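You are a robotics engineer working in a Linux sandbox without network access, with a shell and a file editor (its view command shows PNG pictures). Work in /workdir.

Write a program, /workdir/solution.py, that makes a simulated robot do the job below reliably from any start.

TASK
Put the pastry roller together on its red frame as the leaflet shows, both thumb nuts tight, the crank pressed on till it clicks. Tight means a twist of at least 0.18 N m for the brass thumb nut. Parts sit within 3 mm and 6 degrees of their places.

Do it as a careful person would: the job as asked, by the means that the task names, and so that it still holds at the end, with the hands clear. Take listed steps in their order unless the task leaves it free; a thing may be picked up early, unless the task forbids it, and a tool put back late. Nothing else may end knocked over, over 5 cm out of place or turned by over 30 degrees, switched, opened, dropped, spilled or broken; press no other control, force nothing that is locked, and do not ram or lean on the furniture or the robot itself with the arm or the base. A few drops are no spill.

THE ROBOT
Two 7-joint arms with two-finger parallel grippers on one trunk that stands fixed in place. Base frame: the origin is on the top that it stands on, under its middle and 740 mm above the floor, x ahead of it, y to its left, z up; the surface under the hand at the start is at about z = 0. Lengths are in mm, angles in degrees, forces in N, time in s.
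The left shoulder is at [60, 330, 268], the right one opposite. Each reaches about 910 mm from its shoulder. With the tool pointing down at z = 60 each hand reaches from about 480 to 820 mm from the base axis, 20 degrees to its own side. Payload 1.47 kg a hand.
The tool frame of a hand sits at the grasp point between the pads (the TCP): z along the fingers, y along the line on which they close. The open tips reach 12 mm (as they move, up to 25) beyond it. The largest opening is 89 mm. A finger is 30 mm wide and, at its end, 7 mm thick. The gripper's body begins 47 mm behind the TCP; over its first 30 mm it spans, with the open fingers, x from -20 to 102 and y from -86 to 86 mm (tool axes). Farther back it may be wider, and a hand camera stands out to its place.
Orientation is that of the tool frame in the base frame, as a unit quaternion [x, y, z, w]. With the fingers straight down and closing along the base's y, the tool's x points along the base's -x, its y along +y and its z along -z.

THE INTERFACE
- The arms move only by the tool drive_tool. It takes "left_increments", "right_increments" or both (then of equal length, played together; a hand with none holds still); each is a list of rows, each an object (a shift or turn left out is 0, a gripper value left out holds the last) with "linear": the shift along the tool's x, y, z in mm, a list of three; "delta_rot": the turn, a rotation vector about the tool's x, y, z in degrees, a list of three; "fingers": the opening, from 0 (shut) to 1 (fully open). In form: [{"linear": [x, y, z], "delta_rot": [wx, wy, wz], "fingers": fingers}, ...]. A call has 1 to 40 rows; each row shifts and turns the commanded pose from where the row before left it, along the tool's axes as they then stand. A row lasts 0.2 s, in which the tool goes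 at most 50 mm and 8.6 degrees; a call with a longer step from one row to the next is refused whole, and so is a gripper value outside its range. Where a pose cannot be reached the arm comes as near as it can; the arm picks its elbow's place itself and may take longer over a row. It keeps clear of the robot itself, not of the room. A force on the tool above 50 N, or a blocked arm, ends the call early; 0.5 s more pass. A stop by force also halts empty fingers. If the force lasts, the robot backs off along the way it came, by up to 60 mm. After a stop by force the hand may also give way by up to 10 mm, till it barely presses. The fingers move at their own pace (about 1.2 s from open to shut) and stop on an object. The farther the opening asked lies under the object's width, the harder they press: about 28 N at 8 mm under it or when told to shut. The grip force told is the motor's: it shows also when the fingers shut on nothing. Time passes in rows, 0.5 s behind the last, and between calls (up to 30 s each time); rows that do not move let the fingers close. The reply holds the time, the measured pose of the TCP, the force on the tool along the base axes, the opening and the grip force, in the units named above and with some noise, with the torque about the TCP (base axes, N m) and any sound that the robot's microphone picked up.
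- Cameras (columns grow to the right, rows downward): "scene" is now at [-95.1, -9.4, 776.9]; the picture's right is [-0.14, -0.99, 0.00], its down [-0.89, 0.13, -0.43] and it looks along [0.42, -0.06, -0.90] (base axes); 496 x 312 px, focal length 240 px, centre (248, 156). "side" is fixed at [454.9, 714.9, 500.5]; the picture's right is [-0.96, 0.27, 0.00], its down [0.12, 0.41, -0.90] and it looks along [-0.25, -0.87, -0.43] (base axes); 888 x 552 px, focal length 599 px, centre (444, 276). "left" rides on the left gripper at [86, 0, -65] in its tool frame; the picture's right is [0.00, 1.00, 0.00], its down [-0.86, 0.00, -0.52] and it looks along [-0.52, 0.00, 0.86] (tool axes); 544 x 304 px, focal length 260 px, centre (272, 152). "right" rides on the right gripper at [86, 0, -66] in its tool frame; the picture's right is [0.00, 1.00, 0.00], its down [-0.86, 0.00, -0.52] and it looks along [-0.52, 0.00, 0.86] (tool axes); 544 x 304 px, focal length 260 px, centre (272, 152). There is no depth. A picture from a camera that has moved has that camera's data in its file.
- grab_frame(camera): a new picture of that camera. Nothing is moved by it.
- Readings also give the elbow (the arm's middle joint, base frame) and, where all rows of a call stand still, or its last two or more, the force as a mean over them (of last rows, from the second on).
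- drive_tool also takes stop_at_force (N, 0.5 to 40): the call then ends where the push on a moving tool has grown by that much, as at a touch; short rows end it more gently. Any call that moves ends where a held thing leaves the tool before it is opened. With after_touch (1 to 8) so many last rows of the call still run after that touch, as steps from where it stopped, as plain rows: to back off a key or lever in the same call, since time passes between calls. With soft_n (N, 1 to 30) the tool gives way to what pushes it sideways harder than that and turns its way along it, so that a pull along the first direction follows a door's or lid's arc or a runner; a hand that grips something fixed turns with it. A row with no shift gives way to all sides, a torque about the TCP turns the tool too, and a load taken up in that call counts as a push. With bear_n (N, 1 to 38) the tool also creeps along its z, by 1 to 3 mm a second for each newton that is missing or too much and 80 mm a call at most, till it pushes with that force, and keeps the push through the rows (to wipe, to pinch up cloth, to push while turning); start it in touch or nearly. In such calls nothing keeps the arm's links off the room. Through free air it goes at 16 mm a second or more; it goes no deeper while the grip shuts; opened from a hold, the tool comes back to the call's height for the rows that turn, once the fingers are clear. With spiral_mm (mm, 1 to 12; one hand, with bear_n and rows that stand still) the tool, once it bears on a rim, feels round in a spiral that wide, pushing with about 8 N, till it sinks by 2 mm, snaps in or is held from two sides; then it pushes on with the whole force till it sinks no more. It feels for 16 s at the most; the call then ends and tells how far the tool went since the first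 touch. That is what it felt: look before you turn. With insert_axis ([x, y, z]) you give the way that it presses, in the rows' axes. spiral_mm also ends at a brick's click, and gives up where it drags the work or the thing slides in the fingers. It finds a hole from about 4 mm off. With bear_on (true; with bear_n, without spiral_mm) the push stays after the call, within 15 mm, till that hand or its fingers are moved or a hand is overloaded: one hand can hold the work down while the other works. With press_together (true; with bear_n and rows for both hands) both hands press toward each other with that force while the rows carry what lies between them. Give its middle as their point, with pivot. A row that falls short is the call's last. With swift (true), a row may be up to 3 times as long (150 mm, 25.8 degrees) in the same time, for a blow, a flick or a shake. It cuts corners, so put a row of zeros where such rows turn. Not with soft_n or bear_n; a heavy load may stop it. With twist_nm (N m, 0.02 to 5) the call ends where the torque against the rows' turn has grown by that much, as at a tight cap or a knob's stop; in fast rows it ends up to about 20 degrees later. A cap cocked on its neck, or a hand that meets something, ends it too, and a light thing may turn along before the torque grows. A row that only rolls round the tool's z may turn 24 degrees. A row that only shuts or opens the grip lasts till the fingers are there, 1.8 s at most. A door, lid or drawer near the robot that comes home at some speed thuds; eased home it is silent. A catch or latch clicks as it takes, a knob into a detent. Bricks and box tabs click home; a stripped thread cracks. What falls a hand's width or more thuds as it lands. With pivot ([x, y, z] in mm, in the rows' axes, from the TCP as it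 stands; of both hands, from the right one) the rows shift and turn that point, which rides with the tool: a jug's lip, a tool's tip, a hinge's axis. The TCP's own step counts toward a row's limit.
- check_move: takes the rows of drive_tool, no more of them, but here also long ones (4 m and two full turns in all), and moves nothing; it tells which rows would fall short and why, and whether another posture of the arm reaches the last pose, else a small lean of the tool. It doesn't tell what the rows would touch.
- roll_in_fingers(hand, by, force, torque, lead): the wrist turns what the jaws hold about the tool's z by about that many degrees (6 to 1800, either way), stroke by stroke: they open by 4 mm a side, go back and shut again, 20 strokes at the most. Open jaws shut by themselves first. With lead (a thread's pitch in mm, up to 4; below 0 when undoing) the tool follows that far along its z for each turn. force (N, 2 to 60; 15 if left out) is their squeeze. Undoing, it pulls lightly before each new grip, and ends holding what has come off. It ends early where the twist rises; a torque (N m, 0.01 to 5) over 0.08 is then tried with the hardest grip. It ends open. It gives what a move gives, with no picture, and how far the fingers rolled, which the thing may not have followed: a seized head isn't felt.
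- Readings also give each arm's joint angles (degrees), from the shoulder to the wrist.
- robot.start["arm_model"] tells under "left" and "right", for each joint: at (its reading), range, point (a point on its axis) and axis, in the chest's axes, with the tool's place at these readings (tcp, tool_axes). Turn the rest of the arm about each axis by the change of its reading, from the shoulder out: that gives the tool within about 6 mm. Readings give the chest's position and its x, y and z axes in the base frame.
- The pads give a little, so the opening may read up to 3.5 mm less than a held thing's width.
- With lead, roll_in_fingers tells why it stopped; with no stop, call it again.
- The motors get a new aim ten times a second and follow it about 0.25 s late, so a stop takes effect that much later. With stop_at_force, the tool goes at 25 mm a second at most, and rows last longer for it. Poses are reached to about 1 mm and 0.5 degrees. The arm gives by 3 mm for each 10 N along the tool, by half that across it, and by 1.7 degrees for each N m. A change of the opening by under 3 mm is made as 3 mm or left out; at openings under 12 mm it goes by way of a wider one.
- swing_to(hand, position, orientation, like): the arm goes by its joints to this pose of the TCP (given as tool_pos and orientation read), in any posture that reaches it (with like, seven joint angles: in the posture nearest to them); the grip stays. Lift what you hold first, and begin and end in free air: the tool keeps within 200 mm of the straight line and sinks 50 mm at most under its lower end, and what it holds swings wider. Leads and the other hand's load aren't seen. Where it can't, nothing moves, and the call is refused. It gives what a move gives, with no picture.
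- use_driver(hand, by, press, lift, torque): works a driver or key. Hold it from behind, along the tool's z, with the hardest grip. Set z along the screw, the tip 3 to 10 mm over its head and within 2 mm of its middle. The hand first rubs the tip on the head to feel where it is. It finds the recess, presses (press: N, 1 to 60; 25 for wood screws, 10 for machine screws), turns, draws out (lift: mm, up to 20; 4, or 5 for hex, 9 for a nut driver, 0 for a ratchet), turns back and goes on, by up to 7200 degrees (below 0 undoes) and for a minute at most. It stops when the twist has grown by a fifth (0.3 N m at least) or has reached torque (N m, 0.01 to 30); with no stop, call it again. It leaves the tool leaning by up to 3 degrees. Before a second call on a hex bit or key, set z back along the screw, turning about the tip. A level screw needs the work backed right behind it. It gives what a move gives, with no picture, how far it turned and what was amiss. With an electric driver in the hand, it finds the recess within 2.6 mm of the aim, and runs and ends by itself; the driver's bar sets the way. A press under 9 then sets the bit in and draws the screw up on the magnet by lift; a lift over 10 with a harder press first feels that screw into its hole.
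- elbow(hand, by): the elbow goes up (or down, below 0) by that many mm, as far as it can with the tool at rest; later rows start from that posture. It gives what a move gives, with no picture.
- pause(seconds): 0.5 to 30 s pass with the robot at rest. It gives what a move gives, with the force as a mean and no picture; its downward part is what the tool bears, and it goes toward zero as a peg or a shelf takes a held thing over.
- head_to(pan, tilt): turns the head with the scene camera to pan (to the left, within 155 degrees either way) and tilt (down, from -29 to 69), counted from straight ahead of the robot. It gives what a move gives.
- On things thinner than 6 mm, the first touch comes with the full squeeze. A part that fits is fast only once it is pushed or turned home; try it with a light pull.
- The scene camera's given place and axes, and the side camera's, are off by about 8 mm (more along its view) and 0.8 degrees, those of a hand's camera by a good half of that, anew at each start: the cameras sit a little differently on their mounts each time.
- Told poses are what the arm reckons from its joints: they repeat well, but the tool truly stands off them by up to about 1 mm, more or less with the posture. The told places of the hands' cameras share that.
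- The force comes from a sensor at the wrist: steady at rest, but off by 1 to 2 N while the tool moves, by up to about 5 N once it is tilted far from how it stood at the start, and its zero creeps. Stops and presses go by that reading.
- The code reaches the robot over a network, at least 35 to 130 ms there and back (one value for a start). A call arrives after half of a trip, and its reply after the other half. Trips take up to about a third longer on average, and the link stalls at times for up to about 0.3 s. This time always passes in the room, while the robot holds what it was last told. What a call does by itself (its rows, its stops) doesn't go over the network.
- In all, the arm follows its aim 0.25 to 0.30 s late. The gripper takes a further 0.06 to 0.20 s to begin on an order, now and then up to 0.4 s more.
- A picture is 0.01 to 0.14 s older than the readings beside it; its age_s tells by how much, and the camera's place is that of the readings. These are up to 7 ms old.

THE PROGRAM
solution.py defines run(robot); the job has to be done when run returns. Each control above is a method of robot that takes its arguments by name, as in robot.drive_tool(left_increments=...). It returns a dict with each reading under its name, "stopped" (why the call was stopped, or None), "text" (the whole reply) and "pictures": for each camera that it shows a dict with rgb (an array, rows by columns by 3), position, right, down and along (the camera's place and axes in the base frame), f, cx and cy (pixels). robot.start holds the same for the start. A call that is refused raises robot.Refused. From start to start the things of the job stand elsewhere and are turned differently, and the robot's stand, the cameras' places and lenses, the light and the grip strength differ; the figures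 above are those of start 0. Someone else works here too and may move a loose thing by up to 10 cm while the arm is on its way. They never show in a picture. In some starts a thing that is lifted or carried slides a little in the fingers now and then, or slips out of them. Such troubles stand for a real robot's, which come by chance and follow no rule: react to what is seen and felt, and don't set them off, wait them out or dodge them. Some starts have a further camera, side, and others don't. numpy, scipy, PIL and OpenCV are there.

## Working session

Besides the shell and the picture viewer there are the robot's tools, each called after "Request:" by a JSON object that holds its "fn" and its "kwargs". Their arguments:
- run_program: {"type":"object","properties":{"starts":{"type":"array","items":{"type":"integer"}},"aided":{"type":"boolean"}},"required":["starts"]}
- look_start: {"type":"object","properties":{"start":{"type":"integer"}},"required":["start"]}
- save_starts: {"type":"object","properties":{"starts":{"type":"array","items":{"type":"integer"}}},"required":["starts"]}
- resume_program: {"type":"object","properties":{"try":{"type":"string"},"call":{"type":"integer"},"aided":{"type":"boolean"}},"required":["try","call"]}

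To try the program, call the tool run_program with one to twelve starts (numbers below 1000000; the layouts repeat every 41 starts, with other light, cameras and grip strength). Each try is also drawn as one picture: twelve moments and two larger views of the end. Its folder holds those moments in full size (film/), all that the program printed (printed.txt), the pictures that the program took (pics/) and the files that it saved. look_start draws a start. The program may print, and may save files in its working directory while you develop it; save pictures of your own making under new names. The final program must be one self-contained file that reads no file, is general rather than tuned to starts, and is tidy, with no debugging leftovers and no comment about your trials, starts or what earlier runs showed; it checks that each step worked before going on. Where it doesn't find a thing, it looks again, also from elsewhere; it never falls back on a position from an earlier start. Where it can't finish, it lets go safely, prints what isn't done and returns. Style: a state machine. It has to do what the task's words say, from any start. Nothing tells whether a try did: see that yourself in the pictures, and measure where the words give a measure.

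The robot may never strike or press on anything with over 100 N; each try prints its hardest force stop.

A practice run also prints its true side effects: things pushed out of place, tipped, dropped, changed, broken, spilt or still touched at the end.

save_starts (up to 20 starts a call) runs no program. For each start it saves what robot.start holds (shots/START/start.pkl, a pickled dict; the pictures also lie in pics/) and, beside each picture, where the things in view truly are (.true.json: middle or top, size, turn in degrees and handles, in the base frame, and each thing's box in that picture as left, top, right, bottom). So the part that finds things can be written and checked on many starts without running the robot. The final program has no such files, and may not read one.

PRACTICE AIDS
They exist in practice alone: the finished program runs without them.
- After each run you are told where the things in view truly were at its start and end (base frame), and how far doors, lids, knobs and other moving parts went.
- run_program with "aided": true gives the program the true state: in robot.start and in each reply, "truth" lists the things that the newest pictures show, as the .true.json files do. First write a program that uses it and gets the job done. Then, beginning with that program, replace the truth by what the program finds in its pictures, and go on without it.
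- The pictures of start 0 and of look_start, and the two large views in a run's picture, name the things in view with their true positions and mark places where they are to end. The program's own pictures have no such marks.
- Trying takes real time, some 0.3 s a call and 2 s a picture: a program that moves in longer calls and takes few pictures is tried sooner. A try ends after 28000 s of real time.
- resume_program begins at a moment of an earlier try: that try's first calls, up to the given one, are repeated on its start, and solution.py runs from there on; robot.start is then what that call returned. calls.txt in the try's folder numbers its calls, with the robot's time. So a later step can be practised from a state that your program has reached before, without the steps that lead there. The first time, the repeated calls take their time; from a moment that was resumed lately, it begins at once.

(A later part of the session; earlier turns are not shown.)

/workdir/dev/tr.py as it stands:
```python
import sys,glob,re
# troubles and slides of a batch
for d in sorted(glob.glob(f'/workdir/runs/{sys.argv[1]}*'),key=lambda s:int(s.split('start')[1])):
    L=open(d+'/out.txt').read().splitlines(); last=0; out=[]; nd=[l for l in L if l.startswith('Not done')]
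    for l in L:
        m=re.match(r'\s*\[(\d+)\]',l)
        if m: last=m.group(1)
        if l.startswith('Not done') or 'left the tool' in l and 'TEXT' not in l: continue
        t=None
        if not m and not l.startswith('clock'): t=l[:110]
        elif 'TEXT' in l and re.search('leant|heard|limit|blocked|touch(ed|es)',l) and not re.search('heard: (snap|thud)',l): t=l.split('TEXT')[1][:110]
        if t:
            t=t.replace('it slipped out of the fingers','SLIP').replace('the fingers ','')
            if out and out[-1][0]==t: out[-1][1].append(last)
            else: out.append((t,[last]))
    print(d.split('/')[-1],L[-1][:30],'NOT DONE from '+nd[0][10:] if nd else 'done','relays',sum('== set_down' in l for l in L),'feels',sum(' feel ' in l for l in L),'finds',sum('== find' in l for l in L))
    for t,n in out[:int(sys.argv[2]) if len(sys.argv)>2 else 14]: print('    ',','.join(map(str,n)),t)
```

Request:
{"fn": "run_program", "kwargs": {"starts": [51,54,59,71,109,104,42,47,49,77,78,80], "aided": true}}

```text
start 51: the program ran to its end; ended at 1351 s after 676 calls; force stops 0; side effects: none; picture: runs/038_start51/film.png
truly, at the start (base frame, mm): bearing block middle [172.0, 239.0, 15.0], turned 8.0 degrees; bearing block middle [87.0, 8.0, 15.0], turned -151.0 degrees; roller spacer middle [300.0, 72.0, 5.0], turned 69.0 degrees; bearing block middle [394.0, -170.0, 15.0], turned -3.0 degrees; bearing block middle [149.0, 18.0, 15.0], turned 41.0 degrees; roller spacer middle [81.0, 122.0, 5.0], turned 167.0 degrees; wooden drive roller middle [333.0, -257.0, 18.0], turned -74.0 degrees; white top roller middle [353.0, -346.0, 18.0], turned -85.0 degrees; roller bridge middle [475.0, 195.0, 12.0], turned 8.0 degrees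; feed chute middle [98.0, -177.0, 9.0], turned 153.0 degrees; brass thumb nut middle [148.0, -72.0, 9.0], turned -90.0 degrees; brass thumb nut middle [339.0, 11.0, 9.0], turned 173.0 degrees; roller crank middle [238.0, -444.0, 10.0], turned 14.0 degrees; pink tiffin tier middle [275.0, -610.0, 15.0], turned 0.0 degrees; pastry roller leaflet middle [563.0, -147.0, 133.0], turned -91.0 degrees; blue tiffin lid middle [275.0, -738.0, 14.0], turned 0.0 degrees
truly, at the end (base frame, mm): bearing block middle [290.0, -40.0, 109.0], turned 90.0 degrees; bearing block middle [290.0, -180.0, 109.0], turned -90.0 degrees; roller spacer middle [290.0, -40.0, 89.0], turned 90.0 degrees; bearing block middle [290.0, -180.0, 70.0], turned -90.0 degrees; bearing block middle [291.0, -40.0, 70.0], turned -90.0 degrees; roller spacer middle [290.0, -180.0, 89.0], turned 90.0 degrees; wooden drive roller middle [291.0, -118.0, 79.0], turned -180.0 degrees; white top roller middle [290.0, -110.0, 118.0], turned 0.0 degrees; roller bridge middle [289.0, -110.0, 136.0], turned -90.0 degrees; feed chute middle [234.0, -109.0, 102.0], turned -90.0 degrees; brass thumb nut middle [270.0, -40.0, 157.0], turned -33.0 degrees; brass thumb nut middle [310.0, -180.0, 157.0], turned 112.0 degrees; roller crank middle [289.0, -226.0, 54.0], turned -180.0 degrees; stamp spring middle [340.0, 562.0, 11.0], turned -90.0 degrees; stamp spring middle [340.0, 490.0, 11.0], turned -90.0 degrees; blue tiffin lid middle [275.0, -738.0, 14.0], turned 0.0 degrees
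[673] t=1344 == withdraw (crank)
  [674] travel right [ 300. -700.  330.] 207
clock 1350.5 real 2399 cpu 105

start 54: the program ran to its end; ended at 1138 s after 513 calls; force stops 0; side effects: none; picture: runs/038_start54/film.png
truly, at the start (base frame, mm): bearing block middle [182.0, 79.0, 15.0], turned 129.0 degrees; bearing block middle [76.0, 101.0, 15.0], turned 22.0 degrees; roller spacer middle [158.0, -90.0, 5.0], turned -113.0 degrees; bearing block middle [386.0, -121.0, 15.0], turned 62.0 degrees; bearing block middle [325.0, 147.0, 15.0], turned -169.0 degrees; roller spacer middle [183.0, -181.0, 5.0], turned -84.0 degrees; wooden drive roller middle [339.0, -220.0, 18.0], turned -90.0 degrees; white top roller middle [336.0, -296.0, 18.0], turned -94.0 degrees; roller bridge middle [339.0, 238.0, 12.0], turned -169.0 degrees; feed chute middle [180.0, -274.0, 9.0], turned -125.0 degrees; brass thumb nut middle [148.0, -22.0, 9.0], turned -128.0 degrees; brass thumb nut middle [311.0, 84.0, 9.0], turned 80.0 degrees; roller crank middle [303.0, -379.0, 10.0], turned -24.0 degrees; pastry roller leaflet middle [570.0, -63.0, 133.0], turned -91.0 degrees; pink tiffin tier middle [275.0, -560.0, 15.0], turned 0.0 degrees; blue tiffin lid middle [275.0, -688.0, 14.0], turned 0.0 degrees
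truly, at the end (base frame, mm): bearing block middle [290.0, 10.0, 70.0], turned 90.0 degrees; bearing block middle [289.0, -130.0, 109.0], turned -90.0 degrees; roller spacer middle [290.0, 11.0, 89.0], turned 90.0 degrees; bearing block middle [290.0, -130.0, 70.0], turned -90.0 degrees; bearing block middle [290.0, 10.0, 109.0], turned 90.0 degrees; roller spacer middle [290.0, -130.0, 89.0], turned 90.0 degrees; wooden drive roller middle [290.0, -67.0, 79.0], turned 180.0 degrees; white top roller middle [289.0, -60.0, 118.0], turned 0.0 degrees; roller bridge middle [289.0, -60.0, 136.0], turned 90.0 degrees; feed chute middle [233.0, -60.0, 102.0], turned 90.0 degrees; brass thumb nut middle [270.0, 10.0, 157.0], turned -41.0 degrees; brass thumb nut middle [310.0, -130.0, 157.0], turned -58.0 degrees; roller crank middle [288.0, -176.0, 54.0], turned 180.0 degrees; blue tiffin lid middle [275.0, -688.0, 14.0], turned 0.0 degrees; orange stamp button middle [400.0, 540.0, 10.0], turned -90.0 degrees; stamp spring middle [340.0, 468.0, 11.0], turned -90.0 degrees
[510] t=1132 == withdraw (crank)
  [511] travel right [ 300. -700.  330.] 207
clock 1137.7 real 2080 cpu 82

start 59: the program ran to its end; ended at 1108 s after 528 calls; force stops 0; side effects: none; picture: runs/038_start59/film.png
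truly, at the start (base frame, mm): bearing block middle [82.0, -95.0, 15.0], turned 120.0 degrees; bearing block middle [438.0, -91.0, 15.0], turned 37.0 degrees; roller spacer middle [202.0, -145.0, 5.0], turned 38.0 degrees; bearing block middle [167.0, 186.0, 15.0], turned 155.0 degrees; bearing block middle [265.0, 246.0, 15.0], turned 113.0 degrees; roller spacer middle [359.0, 292.0, 5.0], turned 3.0 degrees; wooden drive roller middle [356.0, -212.0, 18.0], turned -86.0 degrees; white top roller middle [361.0, -293.0, 18.0], turned -91.0 degrees; roller bridge middle [541.0, 221.0, 12.0], turned 156.0 degrees; feed chute middle [34.0, -233.0, 9.0], turned 175.0 degrees; brass thumb nut middle [183.0, 354.0, 9.0], turned -14.0 degrees; roller crank middle [351.0, -382.0, 10.0], turned -6.0 degrees; pastry roller leaflet middle [607.0, -89.0, 133.0], turned -91.0 degrees
truly, at the end (base frame, mm): bearing block middle [341.0, 10.0, 109.0], turned 90.0 degrees; bearing block middle [339.0, 10.0, 70.0], turned -90.0 degrees; roller spacer middle [340.0, -130.0, 89.0], turned 90.0 degrees; bearing block middle [340.0, -131.0, 109.0], turned -90.0 degrees; bearing block middle [339.0, -130.0, 70.0], turned 90.0 degrees; roller spacer middle [340.0, 10.0, 89.0], turned -90.0 degrees; wooden drive roller middle [340.0, -68.0, 79.0], turned -180.0 degrees; white top roller middle [340.0, -60.0, 118.0], turned 0.0 degrees; roller bridge middle [340.0, -60.0, 136.0], turned 90.0 degrees; feed chute middle [284.0, -60.0, 102.0], turned -90.0 degrees; brass thumb nut middle [360.0, -130.0, 157.0], turned 82.0 degrees; brass thumb nut middle [320.0, 10.0, 157.0], turned 10.0 degrees; roller crank middle [338.0, -177.0, 54.0], turned 180.0 degrees; blue tiffin lid middle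 [325.0, -688.0, 14.0], turned 0.0 degrees; green stamp plunger middle [280.0, 710.0, 34.0], turned -78.0 degrees; orange stamp plunger middle [360.0, 710.0, 34.0], turned -70.0 degrees
[525] t=1100 == withdraw (crank)
  [526] travel right [ 300. -700.  330.] 207
clock 1107.7 real 2013 cpu 85

start 71: the program ran to its end; ended at 1211 s after 599 calls; force stops 0; side effects: none; picture: runs/038_start71/film.png
truly, at the start (base frame, mm): bearing block middle [297.0, 227.0, 15.0], turned 134.0 degrees; bearing block middle [22.0, 112.0, 15.0], turned 92.0 degrees; roller spacer middle [210.0, 135.0, 5.0], turned -141.0 degrees; bearing block middle [173.0, -61.0, 15.0], turned 167.0 degrees; bearing block middle [181.0, 253.0, 15.0], turned 115.0 degrees; roller spacer middle [397.0, 1.0, 5.0], turned 164.0 degrees; wooden drive roller middle [354.0, -161.0, 18.0], turned -96.0 degrees; white top roller middle [305.0, -243.0, 18.0], turned -79.0 degrees; roller bridge middle [463.0, 271.0, 12.0], turned 180.0 degrees; feed chute middle [107.0, -199.0, 9.0], turned -160.0 degrees; brass thumb nut middle [402.0, 164.0, 9.0], turned -164.0 degrees; brass thumb nut middle [373.0, 330.0, 9.0], turned -94.0 degrees; roller crank middle [357.0, -345.0, 10.0], turned -2.0 degrees; pastry roller leaflet middle [566.0, -8.0, 133.0], turned -90.0 degrees; pink tiffin tier middle [275.0, -510.0, 15.0], turned 0.0 degrees
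truly, at the end (base frame, mm): bearing block middle [290.0, 61.0, 70.0], turned 90.0 degrees; bearing block middle [289.0, -80.0, 109.0], turned -90.0 degrees; roller spacer middle [289.0, -80.0, 89.0], turned 90.0 degrees; bearing block middle [291.0, -80.0, 70.0], turned 90.0 degrees; bearing block middle [290.0, 60.0, 109.0], turned 90.0 degrees; roller spacer middle [290.0, 61.0, 89.0], turned 90.0 degrees; wooden drive roller middle [291.0, -17.0, 79.0], turned -180.0 degrees; white top roller middle [290.0, -10.0, 118.0], turned 0.0 degrees; roller bridge middle [290.0, -11.0, 136.0], turned 90.0 degrees; feed chute middle [234.0, -10.0, 102.0], turned 90.0 degrees; brass thumb nut middle [270.0, 60.0, 157.0], turned 166.0 degrees; brass thumb nut middle [310.0, -80.0, 157.0], turned -77.0 degrees; roller crank middle [289.0, -126.0, 54.0], turned -180.0 degrees; stamp spring middle [340.0, 590.0, 11.0], turned -90.0 degrees; stamp spring middle [340.0, 662.0, 11.0], turned -90.0 degrees; blue tiffin lid middle [275.0, -638.0, 14.0], turned 0.0 degrees
[596] t=1204 == withdraw (crank)
  [597] travel right [ 300. -700.  330.] 207
clock 1210.7 real 2219 cpu 100

start 109: the program ran to its end; ended at 1347 s after 720 calls; force stops 0; side effects: none; picture: runs/038_start109/film.png
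truly, at the start (base frame, mm): bearing block middle [406.0, -258.0, 15.0], turned -161.0 degrees; bearing block middle [239.0, -151.0, 15.0], turned 146.0 degrees; roller spacer middle [212.0, -329.0, 5.0], turned 118.0 degrees; bearing block middle [448.0, -127.0, 15.0], turned -101.0 degrees; bearing block middle [192.0, -257.0, 15.0], turned 135.0 degrees; roller spacer middle [164.0, -93.0, 5.0], turned 34.0 degrees; wooden drive roller middle [364.0, -405.0, 18.0], turned -95.0 degrees; white top roller middle [353.0, -482.0, 18.0], turned -94.0 degrees; roller bridge middle [594.0, 33.0, 12.0], turned -158.0 degrees; feed chute middle [174.0, -476.0, 9.0], turned -121.0 degrees; brass thumb nut middle [333.0, 92.0, 9.0], turned 31.0 degrees; brass thumb nut middle [388.0, -108.0, 9.0], turned -8.0 degrees; roller crank middle [492.0, -578.0, 10.0], turned -18.0 degrees; yellow stamp shell middle [360.0, 170.0, 17.0], turned -90.0 degrees; green stamp shell middle [440.0, 170.0, 17.0], turned -100.0 degrees; orange stamp shell middle [280.0, 170.0, 17.0], turned -82.0 degrees
truly, at the end (base frame, mm): bearing block middle [339.0, -330.0, 109.0], turned -90.0 degrees; bearing block middle [340.0, -330.0, 70.0], turned 90.0 degrees; roller spacer middle [340.0, -330.0, 89.0], turned -90.0 degrees; bearing block middle [340.0, -190.0, 70.0], turned -90.0 degrees; bearing block middle [340.0, -190.0, 109.0], turned -90.0 degrees; roller spacer middle [340.0, -190.0, 89.0], turned 90.0 degrees; wooden drive roller middle [340.0, -268.0, 79.0], turned -180.0 degrees; white top roller middle [339.0, -260.0, 118.0], turned 0.0 degrees; roller bridge middle [640.0, 55.0, 12.0], turned -155.0 degrees; feed chute middle [174.0, -476.0, 9.0], turned -121.0 degrees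; brass thumb nut middle [333.0, 92.0, 9.0], turned 31.0 degrees; brass thumb nut middle [388.0, -108.0, 9.0], turned -8.0 degrees; roller crank middle [492.0, -578.0, 10.0], turned -18.0 degrees; stamp spring middle [390.0, 412.0, 11.0], turned -90.0 degrees; pink tiffin tier middle [325.0, -760.0, 15.0], turned 0.0 degrees; stamp spring middle [390.0, 340.0, 11.0], turned -90.0 degrees
Not done: chute
Not done: crank
clock 1346.7 real 2333 cpu 351

start 104: the program ran to its end; ended at 1044 s after 500 calls; force stops 0; side effects: none; picture: runs/038_start104/film.png
truly, at the start (base frame, mm): bearing block middle [544.0, -18.0, 15.0], turned -148.0 degrees; bearing block middle [128.0, -204.0, 15.0], turned 144.0 degrees; roller spacer middle [193.0, 43.0, 5.0], turned 81.0 degrees; bearing block middle [203.0, -244.0, 15.0], turned -153.0 degrees; bearing block middle [279.0, 15.0, 15.0], turned -48.0 degrees; roller spacer middle [347.0, -100.0, 5.0], turned -180.0 degrees; wooden drive roller middle [347.0, -402.0, 18.0], turned -95.0 degrees; white top roller middle [381.0, -489.0, 18.0], turned -77.0 degrees; roller bridge middle [405.0, 26.0, 12.0], turned 65.0 degrees; feed chute middle [134.0, -555.0, 9.0], turned 141.0 degrees; brass thumb nut middle [390.0, -103.0, 9.0], turned -103.0 degrees; brass thumb nut middle [114.0, -73.0, 9.0], turned -28.0 degrees; roller crank middle [346.0, -583.0, 10.0], turned 0.0 degrees; green stamp shell middle [440.0, 170.0, 17.0], turned -100.0 degrees; yellow stamp shell middle [360.0, 170.0, 17.0], turned -90.0 degrees; pastry roller leaflet middle [600.0, -296.0, 133.0], turned -88.0 degrees
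truly, at the end (base frame, mm): bearing block middle [341.0, -330.0, 70.0], turned 90.0 degrees; bearing block middle [341.0, -190.0, 109.0], turned 90.0 degrees; roller spacer middle [341.0, -190.0, 89.0], turned 90.0 degrees; bearing block middle [340.0, -330.0, 109.0], turned 90.0 degrees; bearing block middle [341.0, -190.0, 70.0], turned -90.0 degrees; roller spacer middle [340.0, -330.0, 89.0], turned 90.0 degrees; wooden drive roller middle [341.0, -268.0, 79.0], turned -180.0 degrees; white top roller middle [341.0, -260.0, 118.0], turned 0.0 degrees; roller bridge middle [340.0, -260.0, 136.0], turned 90.0 degrees; feed chute middle [285.0, -260.0, 102.0], turned -90.0 degrees; brass thumb nut middle [320.0, -190.0, 157.0], turned 102.0 degrees; brass thumb nut middle [360.0, -330.0, 157.0], turned 131.0 degrees; roller crank middle [339.0, -377.0, 54.0], turned 180.0 degrees; stamp spring middle [390.0, 412.0, 11.0], turned -90.0 degrees; pink tiffin tier middle [325.0, -760.0, 15.0], turned 0.0 degrees; stamp spring middle [390.0, 340.0, 11.0], turned -90.0 degrees
[498] t=1040 == withdraw (crank)
  [499] travel right [ 300. -700.  330.] 225
clock 1044.0 real 2073 cpu 75

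start 42: the program ran to its end; ended at 1084 s after 543 calls; force stops 0; side effects: none; picture: runs/038_start42/film.png
truly, at the start (base frame, mm): bearing block middle [204.0, 18.0, 15.0], turned 146.0 degrees; bearing block middle [301.0, 177.0, 15.0], turned 15.0 degrees; roller spacer middle [458.0, -81.0, 5.0], turned 179.0 degrees; bearing block middle [88.0, 213.0, 15.0], turned -140.0 degrees; bearing block middle [171.0, 204.0, 15.0], turned 123.0 degrees; roller spacer middle [236.0, 303.0, 5.0], turned -79.0 degrees; wooden drive roller middle [285.0, -159.0, 18.0], turned -89.0 degrees; white top roller middle [380.0, -233.0, 18.0], turned -93.0 degrees; roller bridge middle [439.0, 80.0, 12.0], turned -76.0 degrees; feed chute middle [194.0, -274.0, 9.0], turned 92.0 degrees; brass thumb nut middle [379.0, 341.0, 9.0], turned 140.0 degrees; brass thumb nut middle [511.0, 288.0, 9.0], turned 18.0 degrees; roller crank middle [417.0, -314.0, 10.0], turned -14.0 degrees; pastry roller leaflet middle [607.0, -11.0, 133.0], turned -91.0 degrees; pink tiffin tier middle [325.0, -510.0, 15.0], turned 0.0 degrees; blue tiffin lid middle [325.0, -638.0, 14.0], turned 0.0 degrees
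truly, at the end (base frame, mm): bearing block middle [341.0, 60.0, 70.0], turned 90.0 degrees; bearing block middle [340.0, -81.0, 70.0], turned -90.0 degrees; roller spacer middle [340.0, 60.0, 89.0], turned -90.0 degrees; bearing block middle [341.0, -80.0, 109.0], turned 90.0 degrees; bearing block middle [340.0, 60.0, 109.0], turned 90.0 degrees; roller spacer middle [340.0, -80.0, 89.0], turned 89.0 degrees; wooden drive roller middle [340.0, -18.0, 79.0], turned 180.0 degrees; white top roller middle [341.0, -10.0, 118.0], turned 0.0 degrees; roller bridge middle [341.0, -10.0, 136.0], turned 90.0 degrees; feed chute middle [284.0, -9.0, 102.0], turned 90.0 degrees; brass thumb nut middle [360.0, -80.0, 157.0], turned 62.0 degrees; brass thumb nut middle [320.0, 60.0, 157.0], turned 132.0 degrees; roller crank middle [338.0, -126.0, 54.0], turned 180.0 degrees; stamp spring middle [390.0, 590.0, 11.0], turned -90.0 degrees; blue tiffin lid middle [325.0, -638.0, 14.0], turned 0.0 degrees; stamp spring middle [390.0, 662.0, 11.0], turned -90.0 degrees
[540] t=1077 == withdraw (crank)
  [541] travel right [ 300. -700.  330.] 207
clock 1083.7 real 1967 cpu 80

start 47: the program ran to its end; ended at 1067 s after 531 calls; force stops 0; side effects: none; picture: runs/038_start47/film.png
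truly, at the start (base frame, mm): bearing block middle [183.0, -203.0, 15.0], turned 65.0 degrees; bearing block middle [395.0, 217.0, 15.0], turned 14.0 degrees; roller spacer middle [418.0, 4.0, 5.0], turned 17.0 degrees; bearing block middle [153.0, 130.0, 15.0], turned -166.0 degrees; bearing block middle [219.0, 80.0, 15.0], turned -117.0 degrees; roller spacer middle [488.0, -2.0, 5.0], turned 174.0 degrees; wooden drive roller middle [377.0, -210.0, 18.0], turned -90.0 degrees; white top roller middle [358.0, -293.0, 18.0], turned -74.0 degrees; roller bridge middle [468.0, 243.0, 12.0], turned -97.0 degrees; feed chute middle [146.0, -99.0, 9.0], turned 100.0 degrees; brass thumb nut middle [208.0, 214.0, 9.0], turned -162.0 degrees; brass thumb nut middle [233.0, 140.0, 9.0], turned -130.0 degrees; roller crank middle [319.0, -392.0, 10.0], turned 15.0 degrees; pastry roller leaflet middle [622.0, -71.0, 133.0], turned -89.0 degrees; pink tiffin tier middle [325.0, -560.0, 15.0], turned 0.0 degrees; green tiffin tier middle [145.0, -560.0, 15.0], turned 0.0 degrees
truly, at the end (base frame, mm): bearing block middle [340.0, -131.0, 109.0], turned 90.0 degrees; bearing block middle [341.0, -130.0, 70.0], turned -90.0 degrees; roller spacer middle [340.0, -130.0, 89.0], turned 90.0 degrees; bearing block middle [340.0, 10.0, 109.0], turned -90.0 degrees; bearing block middle [340.0, 10.0, 70.0], turned 90.0 degrees; roller spacer middle [340.0, 10.0, 89.0], turned 90.0 degrees; wooden drive roller middle [341.0, -67.0, 79.0], turned -180.0 degrees; white top roller middle [341.0, -60.0, 118.0], turned 0.0 degrees; roller bridge middle [340.0, -59.0, 136.0], turned -90.0 degrees; feed chute middle [283.0, -61.0, 102.0], turned 90.0 degrees; brass thumb nut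 middle [360.0, -130.0, 157.0], turned 155.0 degrees; brass thumb nut middle [320.0, 10.0, 157.0], turned 164.0 degrees; roller crank middle [339.0, -176.0, 54.0], turned -180.0 degrees; blue tiffin lid middle [325.0, -688.0, 14.0], turned 0.0 degrees; stamp spring middle [390.0, 612.0, 11.0], turned -90.0 degrees; stamp spring middle [390.0, 540.0, 11.0], turned -90.0 degrees
[528] t=1061 == withdraw (crank)
  [529] travel right [ 300. -700.  330.] 207
clock 1067.0 real 1954 cpu 81

start 49: the program ran to its end; ended at 1218 s after 608 calls; force stops 0; side effects: none; picture: runs/038_start49/film.png
truly, at the start (base frame, mm): bearing block middle [173.0, 1.0, 15.0], turned -12.0 degrees; bearing block middle [478.0, 295.0, 15.0], turned -117.0 degrees; roller spacer middle [456.0, 21.0, 5.0], turned 162.0 degrees; bearing block middle [220.0, -75.0, 15.0], turned 3.0 degrees; bearing block middle [109.0, 149.0, 15.0], turned 136.0 degrees; roller spacer middle [202.0, 158.0, 5.0], turned 43.0 degrees; wooden drive roller middle [393.0, -169.0, 18.0], turned -90.0 degrees; white top roller middle [406.0, -232.0, 18.0], turned -98.0 degrees; roller bridge middle [335.0, 259.0, 12.0], turned 36.0 degrees; feed chute middle [116.0, -226.0, 9.0], turned 171.0 degrees; brass thumb nut middle [260.0, 145.0, 9.0], turned -83.0 degrees; brass thumb nut middle [179.0, 238.0, 9.0], turned 102.0 degrees; roller crank middle [448.0, -331.0, 10.0], turned -5.0 degrees; pink tiffin tier middle [325.0, -510.0, 15.0], turned 0.0 degrees; pastry roller leaflet middle [604.0, -8.0, 133.0], turned -91.0 degrees; green tiffin tier middle [145.0, -510.0, 15.0], turned 0.0 degrees
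truly, at the end (base frame, mm): bearing block middle [341.0, 60.0, 70.0], turned -90.0 degrees; bearing block middle [340.0, -81.0, 70.0], turned 90.0 degrees; roller spacer middle [340.0, 61.0, 89.0], turned 90.0 degrees; bearing block middle [340.0, 61.0, 109.0], turned -90.0 degrees; bearing block middle [340.0, -81.0, 109.0], turned 90.0 degrees; roller spacer middle [340.0, -81.0, 89.0], turned -90.0 degrees; wooden drive roller middle [341.0, -18.0, 80.0], turned 180.0 degrees; white top roller middle [339.0, -10.0, 118.0], turned 0.0 degrees; roller bridge middle [341.0, -10.0, 136.0], turned -90.0 degrees; feed chute middle [284.0, -9.0, 102.0], turned 90.0 degrees; brass thumb nut middle [320.0, 60.0, 157.0], turned -105.0 degrees; brass thumb nut middle [360.0, -80.0, 157.0], turned 84.0 degrees; roller crank middle [340.0, -126.0, 54.0], turned 179.0 degrees; stamp spring middle [390.0, 590.0, 11.0], turned -90.0 degrees; blue tiffin lid middle [325.0, -638.0, 14.0], turned 0.0 degrees; stamp spring middle [390.0, 662.0, 11.0], turned -90.0 degrees
[605] t=1211 == withdraw (crank)
  [606] travel right [ 300. -700.  330.] 207
clock 1217.9 real 2177 cpu 89

start 77: the program ran to its end; ended at 876 s after 386 calls; force stops 0; side effects: roller bridge is still touched; picture: runs/038_start77/film.png
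truly, at the start (base frame, mm): bearing block middle [161.0, -215.0, 15.0], turned 117.0 degrees; bearing block middle [240.0, 155.0, 15.0], turned 27.0 degrees; roller spacer middle [71.0, 110.0, 5.0], turned -114.0 degrees; bearing block middle [213.0, 57.0, 15.0], turned -14.0 degrees; bearing block middle [302.0, 205.0, 15.0], turned 38.0 degrees; roller spacer middle [138.0, 20.0, 5.0], turned 109.0 degrees; wooden drive roller middle [310.0, -252.0, 18.0], turned -93.0 degrees; white top roller middle [319.0, -341.0, 18.0], turned -80.0 degrees; roller bridge middle [500.0, 174.0, 12.0], turned 149.0 degrees; feed chute middle [37.0, -191.0, 9.0], turned -2.0 degrees; brass thumb nut middle [184.0, 131.0, 9.0], turned -124.0 degrees; brass thumb nut middle [300.0, 28.0, 9.0], turned 168.0 degrees; roller crank middle [353.0, -444.0, 10.0], turned -12.0 degrees; pastry roller leaflet middle [549.0, -121.0, 133.0], turned -90.0 degrees; pink tiffin tier middle [275.0, -610.0, 15.0], turned 0.0 degrees; blue tiffin lid middle [275.0, -738.0, 14.0], turned 0.0 degrees
truly, at the end (base frame, mm): bearing block middle [291.0, -180.0, 109.0], turned -90.0 degrees; bearing block middle [290.0, -40.0, 109.0], turned 90.0 degrees; roller spacer middle [291.0, -180.0, 89.0], turned -90.0 degrees; bearing block middle [290.0, -40.0, 70.0], turned -90.0 degrees; bearing block middle [291.0, -180.0, 70.0], turned 90.0 degrees; roller spacer middle [290.0, -40.0, 89.0], turned 90.0 degrees; wooden drive roller middle [290.0, -119.0, 79.0], turned -180.0 degrees; white top roller middle [291.0, -109.0, 118.0], turned 0.0 degrees; roller bridge middle [311.0, 551.0, 306.0], turned 30.0 degrees; feed chute middle [37.0, -191.0, 9.0], turned -2.0 degrees; brass thumb nut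 middle [184.0, 131.0, 9.0], turned -124.0 degrees; brass thumb nut middle [300.0, 28.0, 9.0], turned 168.0 degrees; roller crank middle [353.0, -444.0, 10.0], turned -12.0 degrees; blue tiffin lid middle [275.0, -738.0, 14.0], turned 0.0 degrees; green stamp button middle [400.0, 562.0, 10.0], turned -90.0 degrees; pink tiffin tier middle [275.0, -610.0, 15.0], turned 0.0 degrees
Not done: chute
Not done: crank
clock 876.4 real 1967 cpu 457

start 78: the program ran to its end; ended at 953 s after 458 calls; force stops 0; side effects: none; picture: runs/038_start78/film.png
truly, at the start (base frame, mm): bearing block middle [477.0, 24.0, 15.0], turned -12.0 degrees; bearing block middle [192.0, -381.0, 15.0], turned 61.0 degrees; roller spacer middle [145.0, 120.0, 5.0], turned -83.0 degrees; bearing block middle [446.0, -162.0, 15.0], turned -141.0 degrees; bearing block middle [407.0, -34.0, 15.0], turned -176.0 degrees; roller spacer middle [426.0, -232.0, 5.0], turned 170.0 degrees; wooden drive roller middle [378.0, -399.0, 18.0], turned -79.0 degrees; white top roller middle [381.0, -481.0, 18.0], turned -83.0 degrees; roller bridge middle [209.0, -127.0, 12.0], turned -105.0 degrees; feed chute middle [140.0, -531.0, 9.0], turned -156.0 degrees; brass thumb nut middle [318.0, -67.0, 9.0], turned 75.0 degrees; brass thumb nut middle [293.0, 17.0, 9.0], turned 33.0 degrees; roller crank middle [403.0, -583.0, 10.0], turned 2.0 degrees; yellow stamp shell middle [360.0, 170.0, 17.0], turned -90.0 degrees; green stamp shell middle [440.0, 170.0, 17.0], turned -100.0 degrees; pastry roller leaflet middle [607.0, -268.0, 133.0], turned -88.0 degrees
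truly, at the end (base frame, mm): bearing block middle [340.0, -330.0, 70.0], turned -90.0 degrees; bearing block middle [340.0, -330.0, 109.0], turned 90.0 degrees; roller spacer middle [340.0, -190.0, 89.0], turned -90.0 degrees; bearing block middle [340.0, -189.0, 70.0], turned -90.0 degrees; bearing block middle [341.0, -190.0, 109.0], turned 90.0 degrees; roller spacer middle [340.0, -330.0, 89.0], turned 89.0 degrees; wooden drive roller middle [341.0, -268.0, 80.0], turned -180.0 degrees; white top roller middle [341.0, -260.0, 118.0], turned 0.0 degrees; roller bridge middle [340.0, -260.0, 136.0], turned -90.0 degrees; feed chute middle [284.0, -260.0, 102.0], turned -90.0 degrees; brass thumb nut middle [360.0, -330.0, 157.0], turned 14.0 degrees; brass thumb nut middle [320.0, -190.0, 157.0], turned -35.0 degrees; roller crank middle [344.0, -376.0, 54.0], turned 0.0 degrees; pink tiffin tier middle [325.0, -760.0, 15.0], turned 0.0 degrees; stamp spring middle [390.0, 340.0, 11.0], turned -90.0 degrees; green stamp plunger middle [280.0, 510.0, 34.0], turned -78.0 degrees
[456] t=949 == withdraw (crank)
  [457] travel right [ 300. -700.  330.] 207
clock 952.6 real 1971 cpu 69

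start 80: the program ran to its end; ended at 1020 s after 461 calls; force stops 0; side effects: none; picture: runs/038_start80/film.png
truly, at the start (base frame, mm): bearing block middle [396.0, 140.0, 15.0], turned -11.0 degrees; bearing block middle [345.0, 39.0, 15.0], turned -37.0 degrees; roller spacer middle [173.0, -5.0, 5.0], turned 11.0 degrees; bearing block middle [430.0, 20.0, 15.0], turned 143.0 degrees; bearing block middle [454.0, -45.0, 15.0], turned 106.0 degrees; roller spacer middle [189.0, 88.0, 5.0], turned 117.0 degrees; wooden drive roller middle [394.0, -279.0, 18.0], turned -92.0 degrees; white top roller middle [355.0, -346.0, 18.0], turned -85.0 degrees; roller bridge middle [285.0, 216.0, 12.0], turned -176.0 degrees; feed chute middle [168.0, -96.0, 9.0], turned 15.0 degrees; brass thumb nut middle [479.0, -107.0, 9.0], turned -103.0 degrees; brass thumb nut middle [262.0, 92.0, 9.0], turned -42.0 degrees; roller crank middle [392.0, -424.0, 10.0], turned 7.0 degrees; pastry roller leaflet middle [622.0, -70.0, 133.0], turned -90.0 degrees; yellow stamp shell middle [360.0, 320.0, 17.0], turned -90.0 degrees; green stamp shell middle [440.0, 320.0, 17.0], turned -100.0 degrees
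truly, at the end (base frame, mm): bearing block middle [340.0, -180.0, 109.0], turned -90.0 degrees; bearing block middle [339.0, -180.0, 70.0], turned -90.0 degrees; roller spacer middle [339.0, -180.0, 89.0], turned -90.0 degrees; bearing block middle [341.0, -40.0, 109.0], turned 90.0 degrees; bearing block middle [340.0, -39.0, 70.0], turned 90.0 degrees; roller spacer middle [340.0, -40.0, 89.0], turned 90.0 degrees; wooden drive roller middle [340.0, -117.0, 79.0], turned 180.0 degrees; white top roller middle [341.0, -110.0, 118.0], turned 0.0 degrees; roller bridge middle [340.0, -111.0, 136.0], turned 90.0 degrees; feed chute middle [285.0, -109.0, 102.0], turned -90.0 degrees; brass thumb nut middle [320.0, -40.0, 157.0], turned 73.0 degrees; brass thumb nut middle [360.0, -180.0, 157.0], turned -132.0 degrees; roller crank middle [338.0, -226.0, 54.0], turned 180.0 degrees; blue tiffin lid middle [325.0, -738.0, 14.0], turned 0.0 degrees; stamp spring middle [390.0, 562.0, 11.0], turned -90.0 degrees; stamp spring middle [390.0, 490.0, 11.0], turned -90.0 degrees
[458] t=1014 == withdraw (crank)
  [459] travel right [ 300. -700.  330.] 207
clock 1020.0 real 2150 cpu 69
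```

```bash
cd /workdir; ls; ls runs | tail -15; wc -l src/*; cat dev/seg.sh; python3 dev/tr.py 038 | head -150
```

```text
dev
pics
runs
shots
solution.py
src
start0
035_start37
036_start39
037_start38
038_start104
038_start109
038_start42
038_start47
038_start49
038_start51
038_start54
038_start59
038_start71
038_start77
038_start78
038_start80
    12 src/00_head.py
    67 src/10_pose.py
   173 src/20_solids.py
   168 src/30_things.py
   207 src/40_vision.py
   160 src/45_find.py
   194 src/50_arm.py
   213 src/60_room.py
   278 src/70_plan.py
   677 src/80_job.py
  2149 total
#!/bin/bash
# seg.sh RUN from to [exclude]
awk -v a=$2 -v b=$3 '{ if (match($0,/\[[0-9]+\]/)) { n=substr($0,RSTART+1,RLENGTH-2)+0 } if (n>=a && n<=b) print }' /workdir/runs/$1/out.txt | grep -v "${4:-zzzz}" | sed 's/; the commanded pose.*//; s/stopped in row/row/; s/the force on the tool changed by as much as was asked/touch/; s/  */ /g' | cut -c1-${5:-150}
038_start42 clock 1083.7 real 1967 cpu 80 done relays 4 feels 1 finds 0
038_start47 clock 1067.0 real 1954 cpu 81 done relays 3 feels 2 finds 0
     286 upper right bearing block: the right arm: a pose is out of reach
038_start49 clock 1217.9 real 2177 cpu 89 done relays 5 feels 4 finds 1
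     479 chute: SLIP
     537 chute: it does not go on
038_start51 clock 1350.5 real 2399 cpu 105 done relays 7 feels 4 finds 1
     474 right thumb nut: SLIP
038_start54 clock 1137.7 real 2080 cpu 82 done relays 2 feels 5 finds 0
038_start59 clock 1107.7 real 2013 cpu 85 done relays 3 feels 1 finds 0
038_start71 clock 1210.7 real 2219 cpu 100 done relays 3 feels 2 finds 4
     438 left thumb nut: SLIP
038_start77 clock 876.4 real 1967 cpu 457 NOT DONE from bridge relays 13 feels 1 finds 1
     368,370,372,374,376,378,379,380,381,382,383,384,384,384 bridge: there is no free spot for it
038_start78 clock 952.6 real 1971 cpu 69 done relays 1 feels 4 finds 0
038_start80 clock 1020.0 real 2150 cpu 69 done relays 0 feels 5 finds 1
     261 white roller: SLIP
038_start104 clock 1044.0 real 2073 cpu 75 done relays 2 feels 2 finds 1
038_start109 clock 1346.7 real 2333 cpu 351 NOT DONE from bridge relays 3 feels 1 finds 14
     402,413,494 bridge: no hand can get at it
     526 bridge: met something on the way down
     659 bridge: it is not to be found
     717 bridge: no hand can get at it
```

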